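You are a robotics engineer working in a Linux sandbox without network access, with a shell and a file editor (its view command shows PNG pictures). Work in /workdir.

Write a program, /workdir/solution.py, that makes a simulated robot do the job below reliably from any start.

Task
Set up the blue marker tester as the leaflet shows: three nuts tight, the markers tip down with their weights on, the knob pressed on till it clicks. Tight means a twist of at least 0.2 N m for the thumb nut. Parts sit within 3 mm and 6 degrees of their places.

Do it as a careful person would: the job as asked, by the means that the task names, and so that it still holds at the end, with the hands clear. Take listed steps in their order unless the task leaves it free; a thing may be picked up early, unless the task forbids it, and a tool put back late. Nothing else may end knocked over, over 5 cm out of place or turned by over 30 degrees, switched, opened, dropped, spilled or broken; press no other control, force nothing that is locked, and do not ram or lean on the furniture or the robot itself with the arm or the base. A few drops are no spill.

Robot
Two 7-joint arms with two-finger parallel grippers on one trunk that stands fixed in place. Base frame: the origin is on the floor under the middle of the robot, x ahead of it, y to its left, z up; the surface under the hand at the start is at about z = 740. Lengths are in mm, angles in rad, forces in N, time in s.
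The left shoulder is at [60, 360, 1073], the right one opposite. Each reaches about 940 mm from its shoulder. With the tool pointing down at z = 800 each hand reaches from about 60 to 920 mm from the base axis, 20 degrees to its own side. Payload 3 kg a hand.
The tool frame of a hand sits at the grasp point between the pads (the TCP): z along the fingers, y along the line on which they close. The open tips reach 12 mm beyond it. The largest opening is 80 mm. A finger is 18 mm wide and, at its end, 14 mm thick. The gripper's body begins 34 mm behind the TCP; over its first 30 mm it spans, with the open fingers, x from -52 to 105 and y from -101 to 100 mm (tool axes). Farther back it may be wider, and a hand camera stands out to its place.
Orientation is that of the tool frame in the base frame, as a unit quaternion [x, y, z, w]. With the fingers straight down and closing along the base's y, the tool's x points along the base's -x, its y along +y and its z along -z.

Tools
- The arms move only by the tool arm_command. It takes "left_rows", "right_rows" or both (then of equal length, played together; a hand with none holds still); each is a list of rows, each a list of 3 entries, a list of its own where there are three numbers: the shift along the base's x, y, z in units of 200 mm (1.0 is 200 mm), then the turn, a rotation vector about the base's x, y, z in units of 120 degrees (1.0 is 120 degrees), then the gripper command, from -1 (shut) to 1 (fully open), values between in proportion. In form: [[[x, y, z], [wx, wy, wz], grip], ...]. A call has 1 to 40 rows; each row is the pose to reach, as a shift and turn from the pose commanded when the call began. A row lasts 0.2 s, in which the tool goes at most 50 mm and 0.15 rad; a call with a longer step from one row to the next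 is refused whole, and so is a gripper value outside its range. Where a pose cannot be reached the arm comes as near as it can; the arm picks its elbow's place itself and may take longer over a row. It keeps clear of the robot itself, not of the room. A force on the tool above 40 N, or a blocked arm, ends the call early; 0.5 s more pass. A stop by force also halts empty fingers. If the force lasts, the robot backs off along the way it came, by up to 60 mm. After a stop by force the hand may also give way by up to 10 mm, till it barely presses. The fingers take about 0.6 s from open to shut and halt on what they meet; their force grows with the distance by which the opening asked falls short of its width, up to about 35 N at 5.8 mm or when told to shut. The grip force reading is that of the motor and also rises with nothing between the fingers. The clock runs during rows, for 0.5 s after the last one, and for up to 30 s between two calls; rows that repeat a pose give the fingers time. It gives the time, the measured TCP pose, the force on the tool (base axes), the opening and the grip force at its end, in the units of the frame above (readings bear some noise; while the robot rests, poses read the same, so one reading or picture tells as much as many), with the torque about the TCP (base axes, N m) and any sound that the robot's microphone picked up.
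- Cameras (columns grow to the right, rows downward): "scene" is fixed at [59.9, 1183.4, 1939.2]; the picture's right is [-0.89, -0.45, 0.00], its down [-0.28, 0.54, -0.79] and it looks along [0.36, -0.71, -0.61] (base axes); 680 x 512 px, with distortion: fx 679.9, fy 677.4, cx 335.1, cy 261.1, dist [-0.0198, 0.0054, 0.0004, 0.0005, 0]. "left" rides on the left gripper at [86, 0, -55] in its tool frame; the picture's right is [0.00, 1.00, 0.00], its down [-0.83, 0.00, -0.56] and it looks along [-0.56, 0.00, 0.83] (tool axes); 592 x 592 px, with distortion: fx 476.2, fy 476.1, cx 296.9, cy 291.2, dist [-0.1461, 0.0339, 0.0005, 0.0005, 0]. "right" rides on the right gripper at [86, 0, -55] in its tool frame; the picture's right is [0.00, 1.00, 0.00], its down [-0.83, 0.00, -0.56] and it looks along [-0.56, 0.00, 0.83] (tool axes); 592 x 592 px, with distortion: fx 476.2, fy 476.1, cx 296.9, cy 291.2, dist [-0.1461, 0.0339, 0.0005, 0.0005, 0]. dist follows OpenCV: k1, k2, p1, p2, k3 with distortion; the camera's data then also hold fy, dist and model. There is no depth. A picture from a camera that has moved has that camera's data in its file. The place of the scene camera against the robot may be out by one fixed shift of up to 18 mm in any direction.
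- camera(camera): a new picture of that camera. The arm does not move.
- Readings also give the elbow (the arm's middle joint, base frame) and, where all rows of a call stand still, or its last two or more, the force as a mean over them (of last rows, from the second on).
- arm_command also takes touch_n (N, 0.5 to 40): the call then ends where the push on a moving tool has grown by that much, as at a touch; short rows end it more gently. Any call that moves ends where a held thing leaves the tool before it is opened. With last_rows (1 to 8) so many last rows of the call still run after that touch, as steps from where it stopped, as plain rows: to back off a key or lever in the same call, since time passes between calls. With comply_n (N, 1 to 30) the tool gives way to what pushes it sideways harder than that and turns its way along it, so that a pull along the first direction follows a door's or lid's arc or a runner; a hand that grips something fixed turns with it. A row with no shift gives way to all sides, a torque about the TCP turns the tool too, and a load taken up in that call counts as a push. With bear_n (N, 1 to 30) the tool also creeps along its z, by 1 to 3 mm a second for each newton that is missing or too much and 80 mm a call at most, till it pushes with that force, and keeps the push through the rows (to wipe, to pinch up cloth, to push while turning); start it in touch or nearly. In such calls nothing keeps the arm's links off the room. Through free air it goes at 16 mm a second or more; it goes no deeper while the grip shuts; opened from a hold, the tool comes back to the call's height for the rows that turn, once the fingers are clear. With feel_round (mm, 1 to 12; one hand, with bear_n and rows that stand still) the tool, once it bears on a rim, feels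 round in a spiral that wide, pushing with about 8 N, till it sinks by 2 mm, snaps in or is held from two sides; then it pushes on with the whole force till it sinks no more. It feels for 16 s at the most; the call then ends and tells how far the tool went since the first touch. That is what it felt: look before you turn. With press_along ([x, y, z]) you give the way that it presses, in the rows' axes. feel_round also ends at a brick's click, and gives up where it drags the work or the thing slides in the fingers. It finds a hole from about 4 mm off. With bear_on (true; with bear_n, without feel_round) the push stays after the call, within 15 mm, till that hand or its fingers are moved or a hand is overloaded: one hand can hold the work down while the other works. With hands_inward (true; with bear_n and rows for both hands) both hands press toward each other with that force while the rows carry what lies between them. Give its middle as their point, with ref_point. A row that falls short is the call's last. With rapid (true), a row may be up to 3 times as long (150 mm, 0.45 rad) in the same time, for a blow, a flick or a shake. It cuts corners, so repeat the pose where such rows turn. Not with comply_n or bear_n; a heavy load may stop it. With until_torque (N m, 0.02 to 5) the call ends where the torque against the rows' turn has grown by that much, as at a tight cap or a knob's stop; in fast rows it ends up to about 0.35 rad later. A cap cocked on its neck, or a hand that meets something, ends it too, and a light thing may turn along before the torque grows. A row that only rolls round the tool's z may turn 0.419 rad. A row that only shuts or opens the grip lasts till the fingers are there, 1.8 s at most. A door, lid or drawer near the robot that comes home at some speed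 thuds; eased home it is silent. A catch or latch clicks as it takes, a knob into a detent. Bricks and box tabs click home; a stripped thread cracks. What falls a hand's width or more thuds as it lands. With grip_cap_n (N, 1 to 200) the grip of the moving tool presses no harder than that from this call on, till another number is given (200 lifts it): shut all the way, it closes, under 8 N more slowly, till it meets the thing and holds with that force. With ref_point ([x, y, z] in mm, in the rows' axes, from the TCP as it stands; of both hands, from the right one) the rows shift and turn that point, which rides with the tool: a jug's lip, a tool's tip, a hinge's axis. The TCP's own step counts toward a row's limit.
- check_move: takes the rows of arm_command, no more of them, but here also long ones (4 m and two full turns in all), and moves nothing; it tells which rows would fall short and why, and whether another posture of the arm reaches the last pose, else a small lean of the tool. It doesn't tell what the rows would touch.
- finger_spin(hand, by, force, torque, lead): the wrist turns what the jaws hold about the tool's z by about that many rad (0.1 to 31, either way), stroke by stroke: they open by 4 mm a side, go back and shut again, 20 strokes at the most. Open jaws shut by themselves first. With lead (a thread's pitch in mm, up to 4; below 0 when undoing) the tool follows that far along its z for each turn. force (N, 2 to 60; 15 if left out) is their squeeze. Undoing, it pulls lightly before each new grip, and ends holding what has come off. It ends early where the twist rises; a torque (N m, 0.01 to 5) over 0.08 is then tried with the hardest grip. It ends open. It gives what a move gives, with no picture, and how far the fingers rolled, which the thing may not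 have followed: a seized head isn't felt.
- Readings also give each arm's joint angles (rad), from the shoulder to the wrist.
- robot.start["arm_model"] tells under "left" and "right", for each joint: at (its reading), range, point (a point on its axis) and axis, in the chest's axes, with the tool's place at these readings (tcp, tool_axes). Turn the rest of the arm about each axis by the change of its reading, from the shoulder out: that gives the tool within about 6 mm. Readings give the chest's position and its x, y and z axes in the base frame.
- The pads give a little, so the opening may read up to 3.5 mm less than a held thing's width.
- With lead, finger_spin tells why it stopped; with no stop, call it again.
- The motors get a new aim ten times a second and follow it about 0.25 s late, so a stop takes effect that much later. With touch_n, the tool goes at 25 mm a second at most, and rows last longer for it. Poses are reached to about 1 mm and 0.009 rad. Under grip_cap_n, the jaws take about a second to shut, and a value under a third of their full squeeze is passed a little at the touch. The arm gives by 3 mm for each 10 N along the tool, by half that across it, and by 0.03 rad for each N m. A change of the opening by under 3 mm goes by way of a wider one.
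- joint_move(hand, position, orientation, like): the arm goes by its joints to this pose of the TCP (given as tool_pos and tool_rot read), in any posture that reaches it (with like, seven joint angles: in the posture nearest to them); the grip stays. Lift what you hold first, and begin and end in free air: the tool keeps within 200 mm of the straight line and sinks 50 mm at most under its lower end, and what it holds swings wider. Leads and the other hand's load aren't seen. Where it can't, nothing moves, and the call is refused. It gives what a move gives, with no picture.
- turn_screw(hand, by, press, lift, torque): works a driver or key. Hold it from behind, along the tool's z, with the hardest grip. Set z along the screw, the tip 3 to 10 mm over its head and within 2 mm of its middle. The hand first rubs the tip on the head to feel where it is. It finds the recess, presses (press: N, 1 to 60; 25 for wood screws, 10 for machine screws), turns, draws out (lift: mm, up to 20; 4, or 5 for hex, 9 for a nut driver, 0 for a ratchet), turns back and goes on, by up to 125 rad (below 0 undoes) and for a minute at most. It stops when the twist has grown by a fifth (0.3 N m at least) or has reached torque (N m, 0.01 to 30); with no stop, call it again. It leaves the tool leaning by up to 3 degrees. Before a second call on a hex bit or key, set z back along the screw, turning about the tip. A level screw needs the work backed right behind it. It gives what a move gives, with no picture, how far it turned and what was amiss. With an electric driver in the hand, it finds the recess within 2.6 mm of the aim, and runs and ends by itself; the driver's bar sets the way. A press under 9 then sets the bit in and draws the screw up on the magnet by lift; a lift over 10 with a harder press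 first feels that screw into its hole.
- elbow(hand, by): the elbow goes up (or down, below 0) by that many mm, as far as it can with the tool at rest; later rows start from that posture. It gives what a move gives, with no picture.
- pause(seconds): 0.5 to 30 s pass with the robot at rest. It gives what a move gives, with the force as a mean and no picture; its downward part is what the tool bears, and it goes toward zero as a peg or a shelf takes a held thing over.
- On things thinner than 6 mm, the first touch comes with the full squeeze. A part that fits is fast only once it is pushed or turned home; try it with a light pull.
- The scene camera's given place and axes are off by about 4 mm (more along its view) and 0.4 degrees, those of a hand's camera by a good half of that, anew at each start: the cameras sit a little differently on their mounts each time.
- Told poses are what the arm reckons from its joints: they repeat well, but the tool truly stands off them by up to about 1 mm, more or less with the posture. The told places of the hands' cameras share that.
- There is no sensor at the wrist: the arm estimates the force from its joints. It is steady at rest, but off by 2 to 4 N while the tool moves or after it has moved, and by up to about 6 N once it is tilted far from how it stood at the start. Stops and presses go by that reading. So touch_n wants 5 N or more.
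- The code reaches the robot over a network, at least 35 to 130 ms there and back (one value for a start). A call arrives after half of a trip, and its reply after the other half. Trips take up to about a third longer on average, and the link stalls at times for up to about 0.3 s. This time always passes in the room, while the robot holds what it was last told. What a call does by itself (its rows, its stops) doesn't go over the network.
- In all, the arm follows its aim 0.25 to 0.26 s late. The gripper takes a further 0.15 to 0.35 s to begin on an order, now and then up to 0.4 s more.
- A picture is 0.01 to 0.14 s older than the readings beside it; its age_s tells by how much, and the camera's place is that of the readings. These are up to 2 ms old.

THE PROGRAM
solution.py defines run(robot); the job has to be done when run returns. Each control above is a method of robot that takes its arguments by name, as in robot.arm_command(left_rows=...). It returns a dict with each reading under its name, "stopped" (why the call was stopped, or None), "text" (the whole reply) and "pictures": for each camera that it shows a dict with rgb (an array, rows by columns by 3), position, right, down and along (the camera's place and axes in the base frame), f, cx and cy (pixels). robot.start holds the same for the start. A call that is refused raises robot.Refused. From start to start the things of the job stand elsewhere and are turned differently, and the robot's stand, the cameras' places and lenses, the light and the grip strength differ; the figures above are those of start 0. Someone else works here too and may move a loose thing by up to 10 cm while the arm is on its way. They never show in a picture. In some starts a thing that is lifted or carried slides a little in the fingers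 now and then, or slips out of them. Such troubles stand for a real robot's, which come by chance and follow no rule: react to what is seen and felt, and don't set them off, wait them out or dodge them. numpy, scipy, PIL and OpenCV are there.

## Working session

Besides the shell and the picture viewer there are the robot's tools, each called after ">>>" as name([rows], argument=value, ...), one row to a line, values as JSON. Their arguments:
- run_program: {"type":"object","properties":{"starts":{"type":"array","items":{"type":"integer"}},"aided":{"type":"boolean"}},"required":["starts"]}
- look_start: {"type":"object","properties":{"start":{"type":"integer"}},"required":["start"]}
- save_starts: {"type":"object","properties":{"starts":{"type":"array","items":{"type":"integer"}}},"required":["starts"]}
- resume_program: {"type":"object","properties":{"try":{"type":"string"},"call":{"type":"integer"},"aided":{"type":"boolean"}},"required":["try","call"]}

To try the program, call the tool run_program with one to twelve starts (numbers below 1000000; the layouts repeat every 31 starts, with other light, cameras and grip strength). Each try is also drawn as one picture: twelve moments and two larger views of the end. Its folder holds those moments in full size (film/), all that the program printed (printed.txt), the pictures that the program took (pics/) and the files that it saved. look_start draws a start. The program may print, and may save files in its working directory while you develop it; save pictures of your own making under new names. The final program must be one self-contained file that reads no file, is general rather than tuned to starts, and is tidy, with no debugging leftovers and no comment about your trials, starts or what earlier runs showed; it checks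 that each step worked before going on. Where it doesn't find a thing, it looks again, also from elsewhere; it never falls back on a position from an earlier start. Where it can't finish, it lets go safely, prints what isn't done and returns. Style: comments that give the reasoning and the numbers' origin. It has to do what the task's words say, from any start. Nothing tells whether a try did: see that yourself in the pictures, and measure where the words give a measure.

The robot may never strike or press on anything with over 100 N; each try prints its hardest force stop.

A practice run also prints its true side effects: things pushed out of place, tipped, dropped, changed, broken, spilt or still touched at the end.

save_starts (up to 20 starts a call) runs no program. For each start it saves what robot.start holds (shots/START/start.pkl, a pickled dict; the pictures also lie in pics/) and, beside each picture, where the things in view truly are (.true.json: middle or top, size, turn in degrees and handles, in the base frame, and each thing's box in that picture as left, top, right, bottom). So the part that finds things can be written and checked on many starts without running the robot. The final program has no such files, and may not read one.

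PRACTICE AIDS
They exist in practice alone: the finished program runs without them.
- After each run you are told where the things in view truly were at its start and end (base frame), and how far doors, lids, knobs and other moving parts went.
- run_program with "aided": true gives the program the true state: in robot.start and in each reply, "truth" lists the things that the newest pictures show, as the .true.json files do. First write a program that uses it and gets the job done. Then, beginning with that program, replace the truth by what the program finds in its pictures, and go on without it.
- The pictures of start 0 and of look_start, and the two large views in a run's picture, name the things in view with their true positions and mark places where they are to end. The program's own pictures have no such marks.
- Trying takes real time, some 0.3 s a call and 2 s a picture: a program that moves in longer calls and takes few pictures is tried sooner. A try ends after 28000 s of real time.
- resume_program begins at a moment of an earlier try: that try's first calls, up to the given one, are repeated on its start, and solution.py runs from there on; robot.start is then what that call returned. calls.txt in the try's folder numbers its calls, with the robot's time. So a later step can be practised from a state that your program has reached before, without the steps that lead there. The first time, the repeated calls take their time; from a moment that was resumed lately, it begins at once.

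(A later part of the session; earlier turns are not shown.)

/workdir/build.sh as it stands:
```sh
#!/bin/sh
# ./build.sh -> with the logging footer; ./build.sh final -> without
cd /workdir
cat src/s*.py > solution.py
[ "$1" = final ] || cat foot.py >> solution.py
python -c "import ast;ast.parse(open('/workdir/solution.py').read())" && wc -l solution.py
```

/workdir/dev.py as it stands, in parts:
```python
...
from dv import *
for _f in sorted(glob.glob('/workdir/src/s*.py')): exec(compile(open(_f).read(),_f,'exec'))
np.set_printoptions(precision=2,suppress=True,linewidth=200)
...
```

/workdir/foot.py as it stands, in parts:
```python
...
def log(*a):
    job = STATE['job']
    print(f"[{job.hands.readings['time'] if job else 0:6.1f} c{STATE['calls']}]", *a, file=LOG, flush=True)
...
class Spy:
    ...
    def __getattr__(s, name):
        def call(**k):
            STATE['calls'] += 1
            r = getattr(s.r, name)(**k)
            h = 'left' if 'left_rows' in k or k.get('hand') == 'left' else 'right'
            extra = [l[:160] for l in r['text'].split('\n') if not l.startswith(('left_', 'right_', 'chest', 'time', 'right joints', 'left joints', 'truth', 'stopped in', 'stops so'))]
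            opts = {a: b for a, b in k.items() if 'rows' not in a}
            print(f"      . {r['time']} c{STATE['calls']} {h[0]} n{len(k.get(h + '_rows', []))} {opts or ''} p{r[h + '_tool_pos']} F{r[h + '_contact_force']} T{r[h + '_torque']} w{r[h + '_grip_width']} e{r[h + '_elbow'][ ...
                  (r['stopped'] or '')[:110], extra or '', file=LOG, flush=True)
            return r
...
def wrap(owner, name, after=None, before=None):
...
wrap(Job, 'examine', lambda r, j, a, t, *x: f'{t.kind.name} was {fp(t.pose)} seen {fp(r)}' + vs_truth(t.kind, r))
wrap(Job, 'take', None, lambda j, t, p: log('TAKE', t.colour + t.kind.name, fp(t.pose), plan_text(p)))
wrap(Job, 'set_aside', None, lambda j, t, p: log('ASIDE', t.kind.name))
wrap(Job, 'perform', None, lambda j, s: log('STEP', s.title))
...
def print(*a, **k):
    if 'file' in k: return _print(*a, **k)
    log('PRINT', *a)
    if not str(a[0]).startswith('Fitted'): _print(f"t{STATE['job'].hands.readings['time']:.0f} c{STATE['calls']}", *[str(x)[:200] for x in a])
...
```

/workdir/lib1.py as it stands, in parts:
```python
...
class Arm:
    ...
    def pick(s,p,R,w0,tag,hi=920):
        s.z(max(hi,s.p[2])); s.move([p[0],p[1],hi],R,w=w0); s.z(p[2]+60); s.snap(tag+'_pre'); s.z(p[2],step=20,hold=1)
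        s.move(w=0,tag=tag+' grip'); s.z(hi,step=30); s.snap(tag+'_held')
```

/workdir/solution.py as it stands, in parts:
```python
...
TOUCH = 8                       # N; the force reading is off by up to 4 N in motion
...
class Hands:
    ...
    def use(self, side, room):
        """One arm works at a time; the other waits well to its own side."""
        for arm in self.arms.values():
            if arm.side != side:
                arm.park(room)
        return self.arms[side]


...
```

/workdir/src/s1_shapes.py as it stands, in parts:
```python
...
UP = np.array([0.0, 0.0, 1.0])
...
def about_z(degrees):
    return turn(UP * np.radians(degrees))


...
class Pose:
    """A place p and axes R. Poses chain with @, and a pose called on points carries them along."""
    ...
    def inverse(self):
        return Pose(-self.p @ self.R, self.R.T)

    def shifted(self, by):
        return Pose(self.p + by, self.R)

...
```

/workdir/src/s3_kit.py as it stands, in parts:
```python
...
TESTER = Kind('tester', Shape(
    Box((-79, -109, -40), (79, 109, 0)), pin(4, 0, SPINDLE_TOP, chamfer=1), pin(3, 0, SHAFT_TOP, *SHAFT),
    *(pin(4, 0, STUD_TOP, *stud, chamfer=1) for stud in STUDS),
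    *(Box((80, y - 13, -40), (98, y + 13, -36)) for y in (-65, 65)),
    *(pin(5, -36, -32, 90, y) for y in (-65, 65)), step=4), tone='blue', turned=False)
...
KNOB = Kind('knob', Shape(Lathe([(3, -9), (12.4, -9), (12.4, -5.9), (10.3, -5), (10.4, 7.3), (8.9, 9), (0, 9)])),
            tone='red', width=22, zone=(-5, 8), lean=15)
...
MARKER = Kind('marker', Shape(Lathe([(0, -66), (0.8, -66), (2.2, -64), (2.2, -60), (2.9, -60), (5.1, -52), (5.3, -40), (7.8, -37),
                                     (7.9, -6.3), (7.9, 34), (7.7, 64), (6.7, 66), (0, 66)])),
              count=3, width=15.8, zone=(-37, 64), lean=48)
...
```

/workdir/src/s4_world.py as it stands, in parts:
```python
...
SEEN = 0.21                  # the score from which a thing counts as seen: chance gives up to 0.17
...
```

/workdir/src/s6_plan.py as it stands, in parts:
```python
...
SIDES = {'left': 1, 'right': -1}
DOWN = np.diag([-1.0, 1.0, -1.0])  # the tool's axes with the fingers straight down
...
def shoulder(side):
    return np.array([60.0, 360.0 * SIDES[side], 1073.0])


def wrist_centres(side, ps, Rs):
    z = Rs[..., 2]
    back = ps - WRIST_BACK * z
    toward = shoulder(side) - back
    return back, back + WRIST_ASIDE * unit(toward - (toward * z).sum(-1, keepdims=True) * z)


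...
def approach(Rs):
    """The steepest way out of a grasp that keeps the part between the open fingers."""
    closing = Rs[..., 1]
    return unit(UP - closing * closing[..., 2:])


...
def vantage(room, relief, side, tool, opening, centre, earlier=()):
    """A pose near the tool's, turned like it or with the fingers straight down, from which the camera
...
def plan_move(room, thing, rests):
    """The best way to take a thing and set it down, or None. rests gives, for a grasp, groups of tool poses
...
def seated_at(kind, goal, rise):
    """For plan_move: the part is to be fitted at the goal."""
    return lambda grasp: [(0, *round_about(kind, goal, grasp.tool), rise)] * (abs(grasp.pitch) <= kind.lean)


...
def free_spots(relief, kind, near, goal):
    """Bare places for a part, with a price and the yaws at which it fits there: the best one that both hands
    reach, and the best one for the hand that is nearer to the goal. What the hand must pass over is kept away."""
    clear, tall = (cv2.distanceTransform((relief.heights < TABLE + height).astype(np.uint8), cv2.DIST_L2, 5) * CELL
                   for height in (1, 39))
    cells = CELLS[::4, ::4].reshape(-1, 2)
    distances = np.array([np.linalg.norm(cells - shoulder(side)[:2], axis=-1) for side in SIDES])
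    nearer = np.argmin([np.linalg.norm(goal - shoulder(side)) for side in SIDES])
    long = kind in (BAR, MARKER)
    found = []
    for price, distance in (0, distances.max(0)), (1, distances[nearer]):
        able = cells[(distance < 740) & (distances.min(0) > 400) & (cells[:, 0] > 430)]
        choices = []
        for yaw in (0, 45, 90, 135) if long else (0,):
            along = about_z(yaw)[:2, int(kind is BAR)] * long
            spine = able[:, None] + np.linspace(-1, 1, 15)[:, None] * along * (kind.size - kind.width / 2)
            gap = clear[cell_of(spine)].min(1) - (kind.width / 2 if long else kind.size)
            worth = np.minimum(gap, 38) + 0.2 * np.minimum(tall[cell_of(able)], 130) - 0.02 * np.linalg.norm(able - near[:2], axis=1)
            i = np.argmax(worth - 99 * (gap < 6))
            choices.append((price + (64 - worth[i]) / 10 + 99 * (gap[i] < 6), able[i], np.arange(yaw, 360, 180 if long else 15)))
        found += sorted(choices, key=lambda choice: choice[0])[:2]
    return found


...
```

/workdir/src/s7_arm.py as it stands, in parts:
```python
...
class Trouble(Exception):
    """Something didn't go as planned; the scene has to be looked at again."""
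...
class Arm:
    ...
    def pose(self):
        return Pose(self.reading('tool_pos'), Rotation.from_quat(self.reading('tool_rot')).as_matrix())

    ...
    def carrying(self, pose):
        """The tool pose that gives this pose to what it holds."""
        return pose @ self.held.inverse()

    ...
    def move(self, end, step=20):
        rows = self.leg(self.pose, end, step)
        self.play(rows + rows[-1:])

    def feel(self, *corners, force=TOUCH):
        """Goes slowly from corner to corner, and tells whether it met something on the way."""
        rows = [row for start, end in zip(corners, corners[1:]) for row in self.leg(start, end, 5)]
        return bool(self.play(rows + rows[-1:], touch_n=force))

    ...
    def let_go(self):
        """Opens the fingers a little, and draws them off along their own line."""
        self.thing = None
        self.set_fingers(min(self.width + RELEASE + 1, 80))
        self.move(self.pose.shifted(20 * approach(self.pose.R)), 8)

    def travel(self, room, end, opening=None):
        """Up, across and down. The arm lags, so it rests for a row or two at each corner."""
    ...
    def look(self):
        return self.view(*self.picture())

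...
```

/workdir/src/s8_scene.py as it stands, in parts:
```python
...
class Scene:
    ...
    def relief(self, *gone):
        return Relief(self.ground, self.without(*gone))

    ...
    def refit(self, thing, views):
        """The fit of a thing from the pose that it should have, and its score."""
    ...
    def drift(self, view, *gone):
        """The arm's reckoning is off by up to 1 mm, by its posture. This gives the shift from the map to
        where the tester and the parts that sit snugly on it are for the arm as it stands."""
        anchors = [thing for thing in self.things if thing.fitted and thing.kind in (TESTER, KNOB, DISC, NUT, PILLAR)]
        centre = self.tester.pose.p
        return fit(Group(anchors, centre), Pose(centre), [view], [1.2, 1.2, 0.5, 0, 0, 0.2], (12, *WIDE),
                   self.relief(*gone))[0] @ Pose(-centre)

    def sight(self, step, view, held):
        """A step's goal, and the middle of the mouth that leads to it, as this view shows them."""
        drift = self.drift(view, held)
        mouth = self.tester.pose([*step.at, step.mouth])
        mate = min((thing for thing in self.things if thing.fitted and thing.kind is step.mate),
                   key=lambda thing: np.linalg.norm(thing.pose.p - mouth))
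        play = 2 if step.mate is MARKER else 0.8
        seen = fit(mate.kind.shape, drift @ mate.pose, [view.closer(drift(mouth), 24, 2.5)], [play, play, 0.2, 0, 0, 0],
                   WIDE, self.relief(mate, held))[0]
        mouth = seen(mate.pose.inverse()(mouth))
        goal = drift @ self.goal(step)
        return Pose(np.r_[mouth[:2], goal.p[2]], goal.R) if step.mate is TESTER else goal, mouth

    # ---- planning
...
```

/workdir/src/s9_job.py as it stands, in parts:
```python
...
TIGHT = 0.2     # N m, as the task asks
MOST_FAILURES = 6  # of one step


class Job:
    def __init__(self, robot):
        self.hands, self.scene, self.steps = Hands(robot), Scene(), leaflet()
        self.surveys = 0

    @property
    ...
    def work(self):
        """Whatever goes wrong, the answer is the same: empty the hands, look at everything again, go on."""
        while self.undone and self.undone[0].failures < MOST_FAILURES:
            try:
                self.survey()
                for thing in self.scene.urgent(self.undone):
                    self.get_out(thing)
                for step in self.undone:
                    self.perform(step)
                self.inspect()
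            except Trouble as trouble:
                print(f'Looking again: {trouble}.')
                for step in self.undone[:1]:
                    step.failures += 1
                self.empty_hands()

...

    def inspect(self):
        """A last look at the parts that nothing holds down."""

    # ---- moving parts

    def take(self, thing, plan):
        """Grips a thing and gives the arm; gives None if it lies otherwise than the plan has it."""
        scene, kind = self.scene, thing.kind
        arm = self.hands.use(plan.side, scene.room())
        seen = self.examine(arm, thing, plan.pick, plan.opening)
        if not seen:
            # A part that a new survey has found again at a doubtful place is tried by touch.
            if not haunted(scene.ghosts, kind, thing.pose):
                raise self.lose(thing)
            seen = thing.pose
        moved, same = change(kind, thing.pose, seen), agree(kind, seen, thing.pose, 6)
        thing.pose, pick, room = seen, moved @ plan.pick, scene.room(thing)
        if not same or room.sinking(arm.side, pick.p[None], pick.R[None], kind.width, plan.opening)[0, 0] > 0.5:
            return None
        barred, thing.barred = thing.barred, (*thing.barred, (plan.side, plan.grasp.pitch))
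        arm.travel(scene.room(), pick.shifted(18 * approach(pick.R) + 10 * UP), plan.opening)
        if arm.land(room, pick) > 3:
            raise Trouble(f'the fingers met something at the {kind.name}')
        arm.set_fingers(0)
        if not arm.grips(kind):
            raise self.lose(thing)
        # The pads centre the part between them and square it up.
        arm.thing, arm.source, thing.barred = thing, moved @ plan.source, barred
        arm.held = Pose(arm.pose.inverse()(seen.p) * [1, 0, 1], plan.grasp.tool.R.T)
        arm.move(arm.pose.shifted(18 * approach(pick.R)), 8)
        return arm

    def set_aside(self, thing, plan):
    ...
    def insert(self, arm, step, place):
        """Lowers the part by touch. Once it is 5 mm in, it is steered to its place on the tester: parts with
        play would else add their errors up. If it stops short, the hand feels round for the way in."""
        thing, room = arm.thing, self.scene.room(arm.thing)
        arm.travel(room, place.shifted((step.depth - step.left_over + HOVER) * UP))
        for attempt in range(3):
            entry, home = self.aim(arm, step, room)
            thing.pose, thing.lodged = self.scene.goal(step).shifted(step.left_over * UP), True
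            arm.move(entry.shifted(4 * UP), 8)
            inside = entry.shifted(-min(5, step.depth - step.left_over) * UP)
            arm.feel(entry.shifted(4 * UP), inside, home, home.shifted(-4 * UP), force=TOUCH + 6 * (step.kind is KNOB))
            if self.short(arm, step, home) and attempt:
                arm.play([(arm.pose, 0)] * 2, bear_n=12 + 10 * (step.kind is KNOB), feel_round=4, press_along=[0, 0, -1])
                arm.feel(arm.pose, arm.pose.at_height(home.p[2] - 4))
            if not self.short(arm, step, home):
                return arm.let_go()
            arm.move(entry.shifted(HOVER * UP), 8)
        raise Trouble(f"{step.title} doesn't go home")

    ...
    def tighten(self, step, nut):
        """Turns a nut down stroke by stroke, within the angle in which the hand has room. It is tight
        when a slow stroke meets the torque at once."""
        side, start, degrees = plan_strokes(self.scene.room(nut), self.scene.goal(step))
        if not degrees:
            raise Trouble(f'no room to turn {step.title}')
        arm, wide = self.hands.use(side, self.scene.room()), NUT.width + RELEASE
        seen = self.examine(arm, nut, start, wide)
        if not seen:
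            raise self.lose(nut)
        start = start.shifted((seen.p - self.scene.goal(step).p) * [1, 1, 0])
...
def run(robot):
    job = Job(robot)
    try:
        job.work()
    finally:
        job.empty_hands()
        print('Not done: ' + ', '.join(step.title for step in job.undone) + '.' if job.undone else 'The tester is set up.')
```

```bash
cd /workdir; cat > /tmp/ed.py <<'E'
def sub(path, old, new):
    path='/workdir/src/'+path+'.py' if '.' not in path else path
    s=open(path).read(); assert s.count(old)==1,(path,old[:60],s.count(old)); open(path,'w').write(s.replace(old,new))
def span(path, start, end, new):
    path='/workdir/src/'+path+'.py' if '.' not in path else path
    s=open(path).read(); assert s.count(start)==1,(start,s.count(start)); a=s.index(start); b=s.index(end,a) if end else len(s)
    open(path,'w').write(s[:a]+new+s[b:])
E
python - <<'E'
import sys; sys.path.insert(0,'/tmp')
from ed import *
sub('s9_job','''        """Turns a nut down stroke by stroke, within the angle in which the hand has room. It is tight
        when a slow stroke meets the torque at once."""''','''        """Turns a nut down stroke by stroke, within the angle in which the hand has room."""''')
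sub('s8_scene','''        return Pose(np.r_[mouth[:2], goal.p[2]], goal.R) if step.mate is TESTER else goal, mouth
''','''        # A pin of the tester is its own place. A marker leans within its play, and a weight that is
        # steered all the way against that lean tips it over to the other side.
        follow = {TESTER: 1, MARKER: 0.5}.get(step.mate, 0)
        return goal.shifted((mouth - goal.p) * [follow, follow, 0]), mouth
''')
sub('s9_job','''    def inspect(self):
        """A last look at the parts that nothing holds down."""
''','''    def look_at_weights(self):
        """Two views from opposite sides, so that the camera's errors cancel, each trued to the tester."""
        scene, centre = self.scene, self.scene.goal(self.steps[-2]).p
        room, views = scene.room(), []
        arm = self.hands.use(nearer_side(centre), room)
        for yaw in 180, 0:
            arm.travel(room, vantage(room, scene.relief(), arm.side, Pose(centre + 90 * UP, about_z(yaw) @ DOWN), 60, centre), 60)
            views.append(arm.look())
            views[-1].camera = scene.drift(views[-1]).inverse() @ views[-1].camera
        return views

    def inspect(self):
        """The plays of bar, bush and marker add up at the weights, and if these sit right, so does all
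        that is under them. One that is nearly 3 mm off is shifted. Tells whether all are within that."""
        for tries_left in 3, 2, 1, 0:
            views, worst = self.look_at_weights(), 0
            for step in self.steps[-3:]:
                thing, goal = step.thing, self.scene.goal(step)
                thing.fitted, step.thing = False, None
                seen, score = self.scene.refit(thing, views)
                if score < SEEN or abs(seen.p[2] - goal.p[2]) > 3:
                    raise Trouble(f'{step.title} is not on its marker')
                off = (seen.p - goal.p) * [1, 1, 0]
                worst = max(worst, np.linalg.norm(off))
                if np.linalg.norm(off) > NEARLY_OFF and tries_left:
                    self.nudge(thing, -off)
                thing.pose, thing.fitted, step.thing = goal, True, thing
            if worst <= NEARLY_OFF:
                break
        return worst < 3
''')
sub('s9_job','''    def take(self, thing, plan):''','''    def take(self, thing, plan, lift=18):''')
sub('s9_job','''        arm.move(arm.pose.shifted(18 * approach(pick.R)), 8)
        return arm
''','''        arm.move(arm.pose.shifted(lift * approach(pick.R)), 8)
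        return arm

    def nudge(self, thing, shift):
        """Lifts a fitted part by 2 mm, and sets it down again that far aside."""
        plan = plan_move(self.scene.room(thing), thing, seated_at(thing.kind, thing.pose, 20))
        if arm := plan and self.take(thing, plan, lift=2):
            arm.move(arm.carrying(arm.source).shifted(shift + 2 * UP), 5)
            arm.feel(arm.pose, arm.pose.shifted(-5 * UP))
            arm.let_go()
''')
sub('s9_job','''            arm.feel(entry.shifted(4 * UP), inside, home, home.shifted(-4 * UP), force=TOUCH + 6 * (step.kind is KNOB))
''','''            # Each call starts from the measured pose, so a halt just short of home takes out the arm's error.
            halt = home.shifted(3 * UP)
            if inside.p[2] < halt.p[2] + 5:
                arm.feel(arm.pose, inside, home, home.shifted(-4 * UP), force=TOUCH + 6 * (step.kind is KNOB))
            elif not arm.feel(arm.pose, inside, halt):
                arm.feel(arm.pose, halt, home.shifted(-4 * UP))
''')
sub('s9_job','''MOST_FAILURES = 6  # of one step
''','''NEARLY_OFF = 2.3  # mm: the 3 that are allowed, less what the pictures may err
MOST_FAILURES = 6  # of one step
''')
sub('s9_job','''        self.surveys = 0
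''','''        self.surveys, self.exact = 0, False
''')
sub('s9_job','''                self.inspect()
''','''                self.exact = self.inspect()
''')
sub('s9_job','''        print('Not done: ' + ', '.join(step.title for step in job.undone) + '.' if job.undone else 'The tester is set up.')
''','''        if job.undone:
            print('Not done: ' + ', '.join(step.title for step in job.undone) + '.')
        else:
            print('The tester is set up.' if job.exact else 'All is fitted, but a weight may be over 3 mm off its place.')
''')
sub('s6_plan','''def wrist_centres(''','''def nearer_side(point):
    return min(SIDES, key=lambda side: np.linalg.norm(point - shoulder(side)))


def wrist_centres(''')
sub('s6_plan','''    nearer = np.argmin([np.linalg.norm(goal - shoulder(side)) for side in SIDES])
''','''    nearer = list(SIDES).index(nearer_side(goal))
''')
sub('/workdir/foot.py',''' w{r[h + '_grip_width']} e''',''' w{r[h + '_grip_width']} g{r[h + '_finger_force']:.0f} e''')
sub('/workdir/foot.py','''wrap(Job, 'set_aside\'''','''wrap(Job, 'nudge', None, lambda j, t, s: print('NUDGE', s))
wrap(Job, 'set_aside\'''')
sub('/workdir/foot.py',"lambda j, t, p: log('TAKE'","lambda j, t, p, **k: log('TAKE'")
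E
./build.sh
```

```text
2082 solution.py
```

>>> run_program(starts=[0,8,9,11], aided=true)

```text
start 0: the program ran to its end; ended at 1166 s after 460 calls; force stops 0; side effects: tester marker blue on the floor; picture: runs/025_start0/film.png
truly, at the start (base frame, mm): thrust ring middle [668.0, 43.0, 752.0], turned -63.0 degrees; test disc middle [808.0, -327.0, 750.0], turned -86.0 degrees; pillar middle [770.0, 166.0, 785.0], turned -90.0 degrees; pillar middle [770.0, 120.0, 785.0], turned -90.0 degrees; bridge bar middle [535.0, -362.0, 745.0], turned 176.0 degrees; guide bush middle [555.0, -91.0, 755.0], turned 113.0 degrees; test marker middle [820.0, 118.0, 820.0], turned -90.0 degrees; load weight middle [877.0, 276.0, 754.0], turned 167.0 degrees; guide bush middle [815.0, 253.0, 755.0], turned 31.0 degrees; test marker middle [820.0, 72.0, 820.0], turned -90.0 degrees; load weight middle [604.0, 79.0, 764.0], turned -172.0 degrees; guide bush middle [553.0, 95.0, 755.0], turned 77.0 degrees; test marker middle [818.0, 166.0, 820.0], turned -90.0 degrees; load weight middle [509.0, -23.0, 754.0], turned -52.0 degrees; thumb nut middle [595.0, 21.0, 747.0], turned -7.0 degrees; thumb nut middle [611.0, -179.0, 747.0], turned 131.0 degrees
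truly, at the end (base frame, mm): test disc middle [751.0, -90.0, 800.0], turned -64.0 degrees; pillar middle [792.0, -178.0, 815.0], turned -22.0 degrees; pillar middle [792.0, -2.0, 815.0], turned -180.0 degrees; bridge bar middle [792.0, -90.0, 855.0], turned -90.0 degrees; guide bush middle [792.0, -50.0, 859.0], turned 94.0 degrees; test marker middle [792.0, -50.0, 862.0], turned -30.0 degrees; load weight middle [877.0, 276.0, 754.0], turned 167.0 degrees; guide bush middle [792.0, -130.0, 859.0], turned -14.0 degrees; load weight middle [604.0, 79.0, 764.0], turned -172.0 degrees; guide bush middle [792.0, -90.0, 859.0], turned 26.0 degrees; test marker middle [818.0, 166.0, 820.0], turned -90.0 degrees; load weight middle [509.0, -23.0, 754.0], turned -52.0 degrees; thumb nut middle [792.0, -2.0, 867.0], turned -84.0 degrees; thumb nut middle [750.0, -90.0, 817.0], turned 109.0 degrees; thumb nut middle [792.0, -178.0, 867.0], turned -78.0 degrees; speed knob middle [692.0, -172.0, 789.0], turned 6.0 degrees
t900 c355 Looking again: the left arm fell short of its aim by 89 mm.
t924 c375 Looking again: no marker is to be seen.
t982 c398 Looking again: no marker is to be seen.
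t1032 c418 Looking again: no marker is to be seen.
t1085 c438 Looking again: no marker is to be seen.
t1135 c458 Looking again: no marker is to be seen.
t1166 c460 Not done: the blue marker, the red marker, the left weight, the middle weight, the right weight.

start 8: the program ran to its end; ended at 1243 s after 557 calls; force stops 0; side effects: none; picture: runs/025_start8/film.png
truly, at the start (base frame, mm): thrust ring middle [482.0, 135.0, 745.0], turned -179.0 degrees; test disc middle [728.0, -323.0, 750.0], turned -98.0 degrees; pillar middle [720.0, 166.0, 785.0], turned -90.0 degrees; pillar middle [720.0, 120.0, 785.0], turned -90.0 degrees; bridge bar middle [568.0, -126.0, 745.0], turned -82.0 degrees; guide bush middle [723.0, 39.0, 755.0], turned -175.0 degrees; test marker middle [770.0, 119.0, 820.0], turned -90.0 degrees; load weight middle [650.0, 65.0, 764.0], turned 168.0 degrees; guide bush middle [516.0, 26.0, 755.0], turned 104.0 degrees; test marker middle [770.0, 73.0, 820.0], turned -90.0 degrees; load weight middle [643.0, 240.0, 754.0], turned -154.0 degrees; guide bush middle [419.0, -59.0, 755.0], turned -177.0 degrees; test marker middle [768.0, 166.0, 820.0], turned -90.0 degrees; load weight middle [831.0, 206.0, 754.0], turned 114.0 degrees; thumb nut middle [560.0, -98.0, 757.0], turned 177.0 degrees; thumb nut middle [723.0, 301.0, 747.0], turned -78.0 degrees
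truly, at the end (base frame, mm): test disc middle [700.0, -90.0, 800.0], turned -70.0 degrees; pillar middle [742.0, -178.0, 815.0], turned 173.0 degrees; pillar middle [742.0, -2.0, 815.0], turned -46.0 degrees; bridge bar middle [742.0, -90.0, 855.0], turned -90.0 degrees; guide bush middle [742.0, -90.0, 859.0], turned 163.0 degrees; test marker middle [742.0, -50.0, 862.0], turned -44.0 degrees; load weight middle [650.0, 65.0, 764.0], turned 168.0 degrees; guide bush middle [742.0, -50.0, 859.0], turned 90.0 degrees; test marker middle [742.0, -91.0, 862.0], turned -69.0 degrees; load weight middle [643.0, 240.0, 754.0], turned -154.0 degrees; guide bush middle [742.0, -130.0, 859.0], turned 168.0 degrees; test marker middle [449.0, 446.0, 766.0], turned -99.0 degrees; load weight middle [831.0, 206.0, 754.0], turned 114.0 degrees; thumb nut middle [700.0, -90.0, 817.0], turned 147.0 degrees; thumb nut middle [742.0, -178.0, 867.0], turned 94.0 degrees; thumb nut middle [742.0, -2.0, 867.0], turned 45.0 degrees
t948 c404 Looking again: the left arm fell short of its aim by 98 mm.
t1008 c436 Looking again: the left arm fell short of its aim by 103 mm.
t1068 c468 Looking again: the left arm fell short of its aim by 101 mm.
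t1126 c500 Looking again: the left arm fell short of its aim by 94 mm.
t1186 c532 Looking again: the left arm fell short of its aim by 96 mm.
t1211 c552 Looking again: no marker is to be seen.
t1243 c557 Not done: the red marker, the left weight, the middle weight, the right weight.

start 9: the program ran to its end; ended at 1099 s after 471 calls; force stops 0; side effects: none; picture: runs/025_start9/film.png
truly, at the start (base frame, mm): thrust ring middle [564.0, -71.0, 755.0], turned 37.0 degrees; test disc middle [724.0, -336.0, 750.0], turned -180.0 degrees; pillar middle [720.0, 166.0, 785.0], turned -90.0 degrees; pillar middle [720.0, 120.0, 785.0], turned -90.0 degrees; bridge bar middle [560.0, -90.0, 745.0], turned -90.0 degrees; guide bush middle [492.0, 49.0, 755.0], turned -28.0 degrees; test marker middle [770.0, 119.0, 820.0], turned -90.0 degrees; load weight middle [758.0, 251.0, 754.0], turned -170.0 degrees; guide bush middle [536.0, -286.0, 753.0], turned 142.0 degrees; test marker middle [770.0, 73.0, 820.0], turned -90.0 degrees; load weight middle [858.0, 173.0, 754.0], turned 76.0 degrees; guide bush middle [444.0, -106.0, 755.0], turned 95.0 degrees; test marker middle [768.0, 166.0, 820.0], turned -90.0 degrees; load weight middle [603.0, 6.0, 754.0], turned -114.0 degrees; thumb nut middle [450.0, -16.0, 747.0], turned 42.0 degrees; thumb nut middle [443.0, 147.0, 747.0], turned 47.0 degrees
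truly, at the end (base frame, mm): test disc middle [700.0, -89.0, 800.0], turned -142.0 degrees; pillar middle [742.0, -178.0, 815.0], turned 165.0 degrees; pillar middle [742.0, -2.0, 815.0], turned -61.0 degrees; bridge bar middle [742.0, -90.0, 855.0], turned -90.0 degrees; guide bush middle [742.0, -50.0, 859.0], turned -51.0 degrees; test marker middle [742.0, -50.0, 862.0], turned -44.0 degrees; load weight middle [758.0, 251.0, 754.0], turned -170.0 degrees; guide bush middle [742.0, -130.0, 859.0], turned 83.0 degrees; test marker middle [363.0, 406.0, 748.0], turned -90.0 degrees; load weight middle [858.0, 173.0, 754.0], turned 76.0 degrees; guide bush middle [743.0, -90.0, 859.0], turned 87.0 degrees; test marker middle [770.0, 166.0, 820.0], turned -90.0 degrees; load weight middle [603.0, 6.0, 754.0], turned -114.0 degrees; thumb nut middle [742.0, -2.0, 867.0], turned 16.0 degrees; speed knob middle [642.0, -172.0, 789.0], turned -7.0 degrees; ink core middle [590.0, -454.0, 794.0], turned -90.0 degrees
t836 c366 Looking again: the left arm fell short of its aim by 85 mm.
t860 c386 Looking again: no marker is to be seen.
t918 c409 Looking again: no way to get at the marker.
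t971 c429 Looking again: no marker is to be seen.
t1021 c449 Looking again: no marker is to be seen.
t1070 c469 Looking again: no marker is to be seen.
t1099 c471 Not done: the blue marker, the red marker, the left weight, the middle weight, the right weight.

start 11: the program ran to its end; ended at 1384 s after 616 calls; force stops 0; side effects: none; picture: runs/025_start11/film.png
truly, at the start (base frame, mm): thrust ring middle [856.0, 109.0, 745.0], turned -22.0 degrees; test disc middle [714.0, -441.0, 750.0], turned -95.0 degrees; pillar middle [720.0, 66.0, 785.0], turned -90.0 degrees; pillar middle [720.0, 20.0, 785.0], turned -90.0 degrees; bridge bar middle [560.0, -190.0, 745.0], turned -90.0 degrees; guide bush middle [650.0, 36.0, 765.0], turned 137.0 degrees; test marker middle [770.0, 19.0, 820.0], turned -90.0 degrees; load weight middle [546.0, 26.0, 764.0], turned -153.0 degrees; guide bush middle [502.0, -305.0, 755.0], turned 109.0 degrees; test marker middle [770.0, -27.0, 820.0], turned -90.0 degrees; load weight middle [799.0, 194.0, 754.0], turned -46.0 degrees; guide bush middle [500.0, -119.0, 755.0], turned 142.0 degrees; test marker middle [768.0, 66.0, 820.0], turned -90.0 degrees; load weight middle [602.0, -154.0, 754.0], turned -53.0 degrees; thumb nut middle [440.0, -129.0, 747.0], turned 1.0 degrees; thumb nut middle [487.0, -176.0, 747.0], turned 178.0 degrees
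truly, at the end (base frame, mm): test disc middle [700.0, -190.0, 800.0], turned 30.0 degrees; pillar middle [742.0, -278.0, 815.0], turned 165.0 degrees; pillar middle [742.0, -102.0, 815.0], turned -112.0 degrees; bridge bar middle [742.0, -190.0, 855.0], turned -90.0 degrees; guide bush middle [742.0, -230.0, 859.0], turned 122.0 degrees; test marker middle [740.0, -150.0, 862.0], turned 171.0 degrees; load weight middle [651.0, -223.0, 809.0], turned 116.0 degrees; guide bush middle [742.0, -190.0, 860.0], turned 120.0 degrees; test marker middle [742.0, -190.0, 861.0], turned -111.0 degrees; load weight middle [741.0, -229.0, 928.0], turned -52.0 degrees; guide bush middle [741.0, -150.0, 859.0], turned 127.0 degrees; test marker middle [741.0, -230.0, 862.0], turned -74.0 degrees; load weight middle [737.0, -151.0, 927.0], turned 14.0 degrees; thumb nut middle [742.0, -102.0, 867.0], turned -28.0 degrees; thumb nut middle [700.0, -190.0, 817.0], turned 143.0 degrees; thumb nut middle [742.0, -278.0, 867.0], turned 29.0 degrees
t600 c246 Looking again: the nut is not where it was.
t1075 c476 NUDGE [0.9 3.2 0. ]
t1091 c487 NUDGE [0.5 3.3 0. ]
t1120 c502 NUDGE [-1.8  2.8  0. ]
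t1128 c507 Looking again: the fingers met something at the weight.
t1169 c533 Looking again: the weight is not where it was.
t1194 c554 Looking again: no way to get at the weight.
t1250 c574 Looking again: no way to get at the weight.
t1301 c594 Looking again: no way to get at the weight.
t1352 c614 Looking again: no way to get at the weight.
t1384 c616 Not done: the left weight.
```

```bash
cd /workdir; for n in 0 8 9 11; do echo == $n; grep -E "STEP|ASIDE|PRINT [LN]" runs/025_start$n/log.txt | sed -E 's/STEP the //; s/\[ *([0-9]+)\.[0-9] (c[0-9]+)\]/\1/' | cut -c1-40 | tr '\n' ';'; echo; done; awk '/STEP the black marker/{f=1} f' runs/025_start8/log.txt | head -90 | cut -c1-210
```

```text
== 0
18 knob;78 thrust ring;78 ASIDE ring;127 disc;154 nut on the spindle;302 left pillar;337 right pillar;374 bar;401 left nut;622 right nut;751 left bush;775 middle bush;799 right bush;799 ASIDE bush;853 black marker;886 blue marker;899 PRINT Looking again: the left arm fe;924 blue marker;924 PRINT Looking again: no marker is to;982 blue marker;982 PRINT Looking again: no marker is to;1032 blue marker;1032 PRINT Looking again: no marker is t;1084 blue marker;1084 PRINT Looking again: no marker is t;1135 blue marker;1135 PRINT Looking again: no marker is t;1165 PRINT Not done: the blue marker, th;
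== 8
19 ASIDE nut;76 ASIDE bar;98 ASIDE marker;146 ASIDE bush;178 knob;199 thrust ring;226 disc;258 nut on the spindle;409 left pillar;444 right pillar;475 bar;500 left nut;636 right nut;636 ASIDE nut;799 left bush;823 middle bush;846 right bush;870 black marker;902 blue marker;931 red marker;948 PRINT Looking again: the left arm fe;981 red marker;1008 PRINT Looking again: the left arm f;1040 red marker;1067 PRINT Looking again: the left arm f;1099 red marker;1126 PRINT Looking again: the left arm f;1158 red marker;1185 PRINT Looking again: the left arm f;1210 red marker;1210 PRINT Looking again: no marker is t;1243 PRINT Not done: the red marker, the;
== 9
19 ASIDE ring;76 ASIDE bar;102 knob;132 thrust ring;154 disc;181 nut on the spindle;333 left pillar;365 right pillar;404 bar;430 left nut;563 right nut;693 left bush;716 middle bush;739 right bush;739 ASIDE bush;790 black marker;822 blue marker;835 PRINT Looking again: the left arm fe;860 blue marker;860 PRINT Looking again: no marker is to;918 PRINT Looking again: no way to get a;971 blue marker;971 PRINT Looking again: no marker is to;1021 blue marker;1021 PRINT Looking again: no marker is t;1069 blue marker;1069 PRINT Looking again: no marker is t;1099 PRINT Not done: the blue marker, th;
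== 11
18 ASIDE bar;77 knob;100 thrust ring;100 ASIDE ring;108 ASIDE marker;144 ASIDE ring;204 disc;234 nut on the spindle;384 left pillar;413 right pillar;445 bar;470 left nut;594 right nut;599 PRINT Looking again: the nut is not ;625 right nut;774 left bush;798 middle bush;820 right bush;845 black marker;883 blue marker;916 red marker;944 left weight;972 middle weight;998 right weight;998 ASIDE weight;1074 PRINT NUDGE [0.9 3.2 0. ];1090 PRINT NUDGE [0.5 3.3 0. ];1119 PRINT NUDGE [-1.8  2.8  0. ];1128 PRINT Looking again: the fingers me;1154 left weight;1168 PRINT Looking again: the weight is ;1193 PRINT Looking again: no way to get ;1249 PRINT Looking again: no way to get ;1301 PRINT Looking again: no way to get ;1352 PRINT Looking again: no way to get ;1383 PRINT Not done: the left weight.;
[ 870.3 c363] STEP the black marker
[ 870.3 c363] TAKE blackmarker [769.7 118.7 820. ] T1.2 left price 0.2 pitch -6 at [ 0.   0.  36.7] open 30 pick [769.5 117.9 856.7] lean 5 yaw 263 place [742.  -49.9 898.7] lean 6 yaw 308
      . 873.8 c364 r n13  p[399.5, -479.9, 1060.3] F[1.5, 1.1, 0.2] T[0.01, 0.28, 0.05] w37.7 g0 e1383  
      . 877.3 c365 l n14  p[771.1, 127.9, 930.7] F[2.0, 0.0, -0.7] T[-0.05, 0.31, -0.21] w29.4 g0 e1243  
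[ 877.3 c366] picture: #64 (0.0s)
[ 877.3 c366] refit: marker [769.3 118.4 820. ] T1.4 score 0.55 (0.0s)
[ 877.3 c366] examine: marker was [769.7 118.7 820. ] T1.2 seen [769.3 118.4 820. ] T1.4 err [-0.7 -0.6  0. ] trueT1 (0.1s)
      . 879.7 c367 l n8  p[768.6, 117.9, 884.4] F[0.7, 0.2, -0.5] T[-0.09, -0.11, -0.17] w29.4 g0 e1223  
      . 880.7 c368 l n2  p[769.6, 117.5, 884.2] F[0.5, -0.1, -0.4] T[0.04, -0.03, -0.16] w29.4 g0 e1221  
      . 882.9 c369 l n8 {'touch_n': 8} p[769.7, 117.1, 856.9] F[1.4, -0.9, -0.7] T[0.0, -0.11, -0.18] w29.4 g0 e1209  
      . 884.1 c370 l n1  p[769.7, 117.1, 857.0] F[1.5, -0.8, -0.8] T[-0.03, -0.05, -0.23] w14.8 g38 e1209  
      . 885.5 c371 l n4  p[769.1, 117.0, 875.1] F[0.0, -0.3, -2.0] T[0.12, -0.05, -0.2] w14.8 g37 e1218  
      . 889.5 c372 l n17  p[742.0, -49.5, 995.1] F[-0.3, 0.4, -2.4] T[0.13, -0.02, -0.04] w14.8 g38 e1213  
[ 889.5 c372]    before: held [ 3.9 -0.  36.8] [742.2 -49.5 958.1] T0.3
[ 889.5 c373] picture: #65 (0.0s)
[ 889.5 c373] look_past_load: held [ 3.9 -0.  37.2] load [742.1 -49.5 957.7] T0.5 err [ 0.1 -0.5 -0.3] trueT1 (0.2s)
[ 889.5 c373] drift: [-0.2  0.4 -0.1] yaw -0.05 (0.1s)
[ 889.5 c373] sight: goal [741.8 -49.6 861.9] mouth [742.3 -49.8 873.9] (0.1s)
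      . 891.0 c374 l n3  p[743.2, -49.8, 981.3] F[0.4, 0.5, -0.6] T[-0.11, 0.06, -0.12] w14.8 g38 e1206  
      . 895.2 c375 l n18 {'touch_n': 8} p[741.8, -50.0, 902.8] F[0.4, -0.2, -1.3] T[0.03, -0.01, -0.09] w14.8 g38 e1187  
      . 896.6 c376 l n4 {'touch_n': 8} p[741.5, -49.9, 899.1] F[-1.1, 0.3, 5.6] T[0.15, -0.11, 0.02] w14.8 g38 e1189  
[ 896.6 c376] short: False [-0.4 -0.2 -0.2] (0.0s)
[ 896.6 c376] short: False [-0.4 -0.2 -0.2] (0.0s)
      . 898.5 c377 l n1  p[741.5, -49.8, 899.1] F[0.1, -0.3, -0.6] T[0.02, -0.13, -0.07] w25.7 g0 e1189  
      . 899.9 c378 l n4  p[741.4, -49.8, 915.1] F[-0.4, 0.5, -1.5] T[-0.02, -0.18, -0.07] w25.7 g0 e1195  
      . 902.4 c379 l n9  p[735.2, -41.2, 971.8] F[0.3, -0.3, -0.8] T[0.1, -0.13, -0.17] w25.7 g0 e1226  
[ 902.4 c380] picture: #66 (0.0s)
[ 902.4 c380] refit: marker [742.2 -50.2 861.4] T0.3 score 0.63 (0.0s)
[ 902.4 c380] examine: marker was [742.  -49.9 862. ] T0.0 seen [742.2 -50.2 861.4] T0.3 err [ 0.2 -0.2 -0.6] trueT0 (0.1s)
[ 902.4 c380] PRINT Fitted the black marker.
[ 902.4 c380] STEP the blue marker
[ 902.4 c380] TAKE bluemarker [446.5   6.2 747.9] T90.0 left price 14.5 pitch -42 at [-9.1  0.  38.7] open 30 pick [473.9 -21.2 757. ] lean 48 yaw 315 place [734.8 -95.5 900.7] lean 42 yaw 38
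      . 905.1 c381 l n9  p[478.2, -25.7, 794.2] F[0.7, -3.4, -1.4] T[0.16, -0.08, -0.4] w29.6 g0 e1170  
[ 905.1 c382] picture: #67 (0.0s)
[ 905.1 c382] refit: marker [446.9   6.4 747.9] T90.0 score 0.54 (0.0s)
[ 905.1 c382] examine: marker was [446.5   6.2 747.9] T90.0 seen [446.9   6.4 747.9] T90.0 err [-0.1 -0.6 -0.1] trueT90 (0.1s)
      . 906.3 c383 l n2  p[474.5, -20.9, 785.4] F[1.7, -2.2, -1.7] T[0.27, -0.03, -0.41] w29.6 g0 e1172  
      . 907.3 c384 l n2  p[474.3, -21.4, 784.5] F[1.0, -2.4, -2.4] T[0.32, -0.05, -0.44] w29.6 g0 e1175  
      . 909.5 c385 l n8 {'touch_n': 8} p[474.5, -21.0, 757.2] F[1.5, -3.0, -2.0] T[0.14, 0.07, -0.28] w29.6 g0 e1154  
      . 910.7 c386 l n1  p[474.5, -21.0, 757.2] F[1.6, -3.0, -2.1] T[0.08, 0.04, -0.3] w14.0 g38 e1154  
      . 912.0 c387 l n4  p[474.0, -20.7, 775.4] F[1.1, -2.5, -2.2] T[0.17, -0.09, -0.35] w14.0 g38 e1166  
      . 917.7 c388 l n25  p[734.9, -95.7, 996.9] F[0.1, 1.4, -4.6] T[-0.08, -0.23, -0.2] w14.0 g38 e1186  
[ 917.7 c388]    before: held [19.  -0.  35.2] [742.5 -89.9 958.1] T0.1
[ 917.7 c389] picture: #68 (0.0s)
[ 917.7 c389] look_past_load: held [18.7 -0.1 35.6] load [742.9 -89.7 958. ] T0.2 err [-0.1  0.3 -0. ] trueT0 (0.2s)
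[ 917.7 c389] drift: [-0.4 -0.2 -0.2] yaw 0.01 (0.1s)
[ 917.7 c389] sight: goal [741.6 -90.2 861.8] mouth [741.8 -89.9 873.8] (0.1s)
      . 919.2 c390 l n3  p[734.2, -95.9, 982.9] F[0.4, -0.6, -2.6] T[0.06, -0.18, -0.08] w14.0 g38 e1181  
      . 923.4 c391 l n18 {'touch_n': 8} p[733.7, -96.8, 903.4] F[1.2, 1.6, -3.3] T[-0.22, -0.08, -0.25] w14.0 g38 e1150  
      . 924.8 c392 l n4 {'touch_n': 8} p[734.0, -96.1, 900.6] F[0.0, 1.5, 2.1] T[0.24, -0.32, -0.07] w14.3 g38 e1148  
[ 924.8 c392] short: False [ 0.2  0.2 -0.1] (0.0s)
[ 924.8 c392] short: False [ 0.2  0.2 -0.1] (0.0s)
      . 926.4 c393 l n1  p[734.0, -96.1, 900.6] F[0.3, 0.1, -4.4] T[0.06, -0.21, -0.15] w25.5 g0 e1149  
      . 927.8 c394 l n4  p[734.0, -95.8, 917.0] F[-0.8, 1.2, -3.4] T[-0.09, -0.32, -0.25] w25.5 g0 e1157  
      . 931.2 c395 l n14  p[712.4, -51.0, 966.0] F[1.5, -0.8, -1.7] T[0.06, -0.04, -0.15] w25.5 g0 e1217  
[ 931.2 c396] picture: #69 (0.0s)
[ 931.2 c396] refit: marker [742.1 -90.9 861.7] T1.1 score 0.69 (0.0s)
[ 931.2 c396] examine: marker was [742.  -89.9 862. ] T0.0 seen [742.1 -90.9 861.7] T1.1 err [ 0.1  0.1 -0.3] trueT1 (0.1s)
[ 931.2 c396] PRINT Fitted the blue marker.
[ 931.2 c396] STEP the red marker
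[ 931.2 c396] TAKE redmarker [767.9 166.2 820. ] T1.2 left price 2.3 pitch -20 at [ 0.   0.  58.4] open 30 pick [766.7 166.1 878.3] lean 20 yaw 255 place [ 742.1 -129.9  920.4] lean 20 yaw 300
      . 935.9 c397 l n19  p[768.7, 170.7, 931.0] F[0.4, 0.1, -1.4] T[0.1, -0.11, -0.2] w29.4 g0 e1253  
[ 935.9 c398] picture: #70 (0.0s)
[ 935.9 c398] refit: marker [769.2 166.2 820. ] T0.1 score 0.60 (0.0s)
[ 935.9 c398] examine: marker was [767.9 166.2 820. ] T1.2 seen [769.2 166.2 820. ] T0.1 err [-0.8  0.2  0. ] trueT0 (0.1s)
      . 938.1 c399 l n7  p[769.5, 166.0, 905.7] F[0.7, 0.3, 0.0] T[-0.11, -0.09, -0.11] w29.4 g0 e1231  
      . 939.1 c400 l n2  p[768.3, 166.3, 906.7] F[0.3, 0.1, -0.9] T[-0.14, 0.16, -0.09] w29.4 g0 e1234  
      . 941.3 c401 l n8 {'touch_n': 8} p[769.6, 166.4, 878.3] F[1.0, 1.0, -0.1] T[0.06, 0.15, -0.14] w29.4 g0 e1220  
      . 942.6 c402 l n1  p[769.6, 166.4, 878.3] F[1.1, 1.1, 0.2] T[0.04, 0.16, -0.08] w14.8 g38 e1220  
      . 944.0 c403 l n4  p[769.4, 166.6, 896.5] F[1.3, 0.8, -2.3] T[-0.22, 0.03, -0.38] w14.8 g38 e1228  
      . 948.0 c404 l n21  p[742.0, -121.1, 1113.8] F[0.1, 0.8, -0.2] T[0.04, 0.04, -0.07] w14.8 g38 e1173  ['left hand out of reach, approached as far as the arm can: row 12 (row 12: the arm is stretched; short
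[ 948.0 c404] PRINT Looking again: the left arm fell short of its aim by 98 mm.
      . 952.5 c405 l n15  p[768.8, 166.4, 907.0] F[1.2, 0.5, -0.4] T[-0.1, 0.18, -0.02] w14.8 g38 e1236  
      . 954.8 c406 l n8 {'touch_n': 8} p[770.0, 166.1, 878.4] F[1.0, 0.6, 0.4] T[-0.09, -0.1, 0.03] w14.8 g38 e1223 stopped in row 8 (left hand): the force on the tool changed by as much as was asked; the comma
      . 956.0 c407 l n1  p[770.0, 166.1, 878.4] F[1.3, 0.6, 0.1] T[-0.04, -0.06, -0.05] w25.7 g0 e1223  
      . 957.4 c408 l n4  p[769.7, 165.9, 898.2] F[1.2, -0.3, -1.2] T[0.1, 0.3, -0.34] w25.7 g0 e1232  
      . 962.4 c409 l n22  p[400.2, 480.3, 1059.8] F[-1.0, -1.0, -0.7] T[0.03, -0.09, -0.05] w25.7 g0 e1383  
      . 965.4 c410 l n11  p[469.8, 260.2, 1061.2] F[0.7, -1.8, -0.3] T[0.04, -0.04, -0.06] w80.1 g0 e1398  
[ 965.4 c411] picture: #71 (0.0s)
[ 965.4 c412] picture: #72 (0.0s)
      . 967.6 c413 l n7  p[469.8, 59.8, 1061.5] F[0.9, -1.3, -0.6] T[-0.04, -0.03, -0.31] w80.1 g0 e1385  
[ 967.6 c414] picture: #73 (0.0s)
[ 967.6 c415] picture: #74 (0.0s)
      . 969.8 c416 l n7  p[654.2, 29.8, 1064.7] F[1.3, -0.7, -0.3] T[-0.04, 0.05, -0.23] w80.1 g0 e1277  
[ 969.8 c417] picture: #75 (0.0s)
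[ 969.8 c418] picture: #76 (0.0s)
      . 972.2 c419 l n8  p[674.1, 259.9, 1064.3] F[1.3, -1.5, -1.8] T[0.09, 0.01, -0.12] w80.1 g0 e1328  
[ 972.2 c420] picture: #77 (0.0s)
[ 972.2 c421] picture: #78 (0.0s)
      . 979.2 c422 l n31  p[743.9, 240.2, 1046.6] F[-0.8, 1.7, -2.5] T[-0.1, -0.16, -0.31] w80.1 g0 e1348  
```

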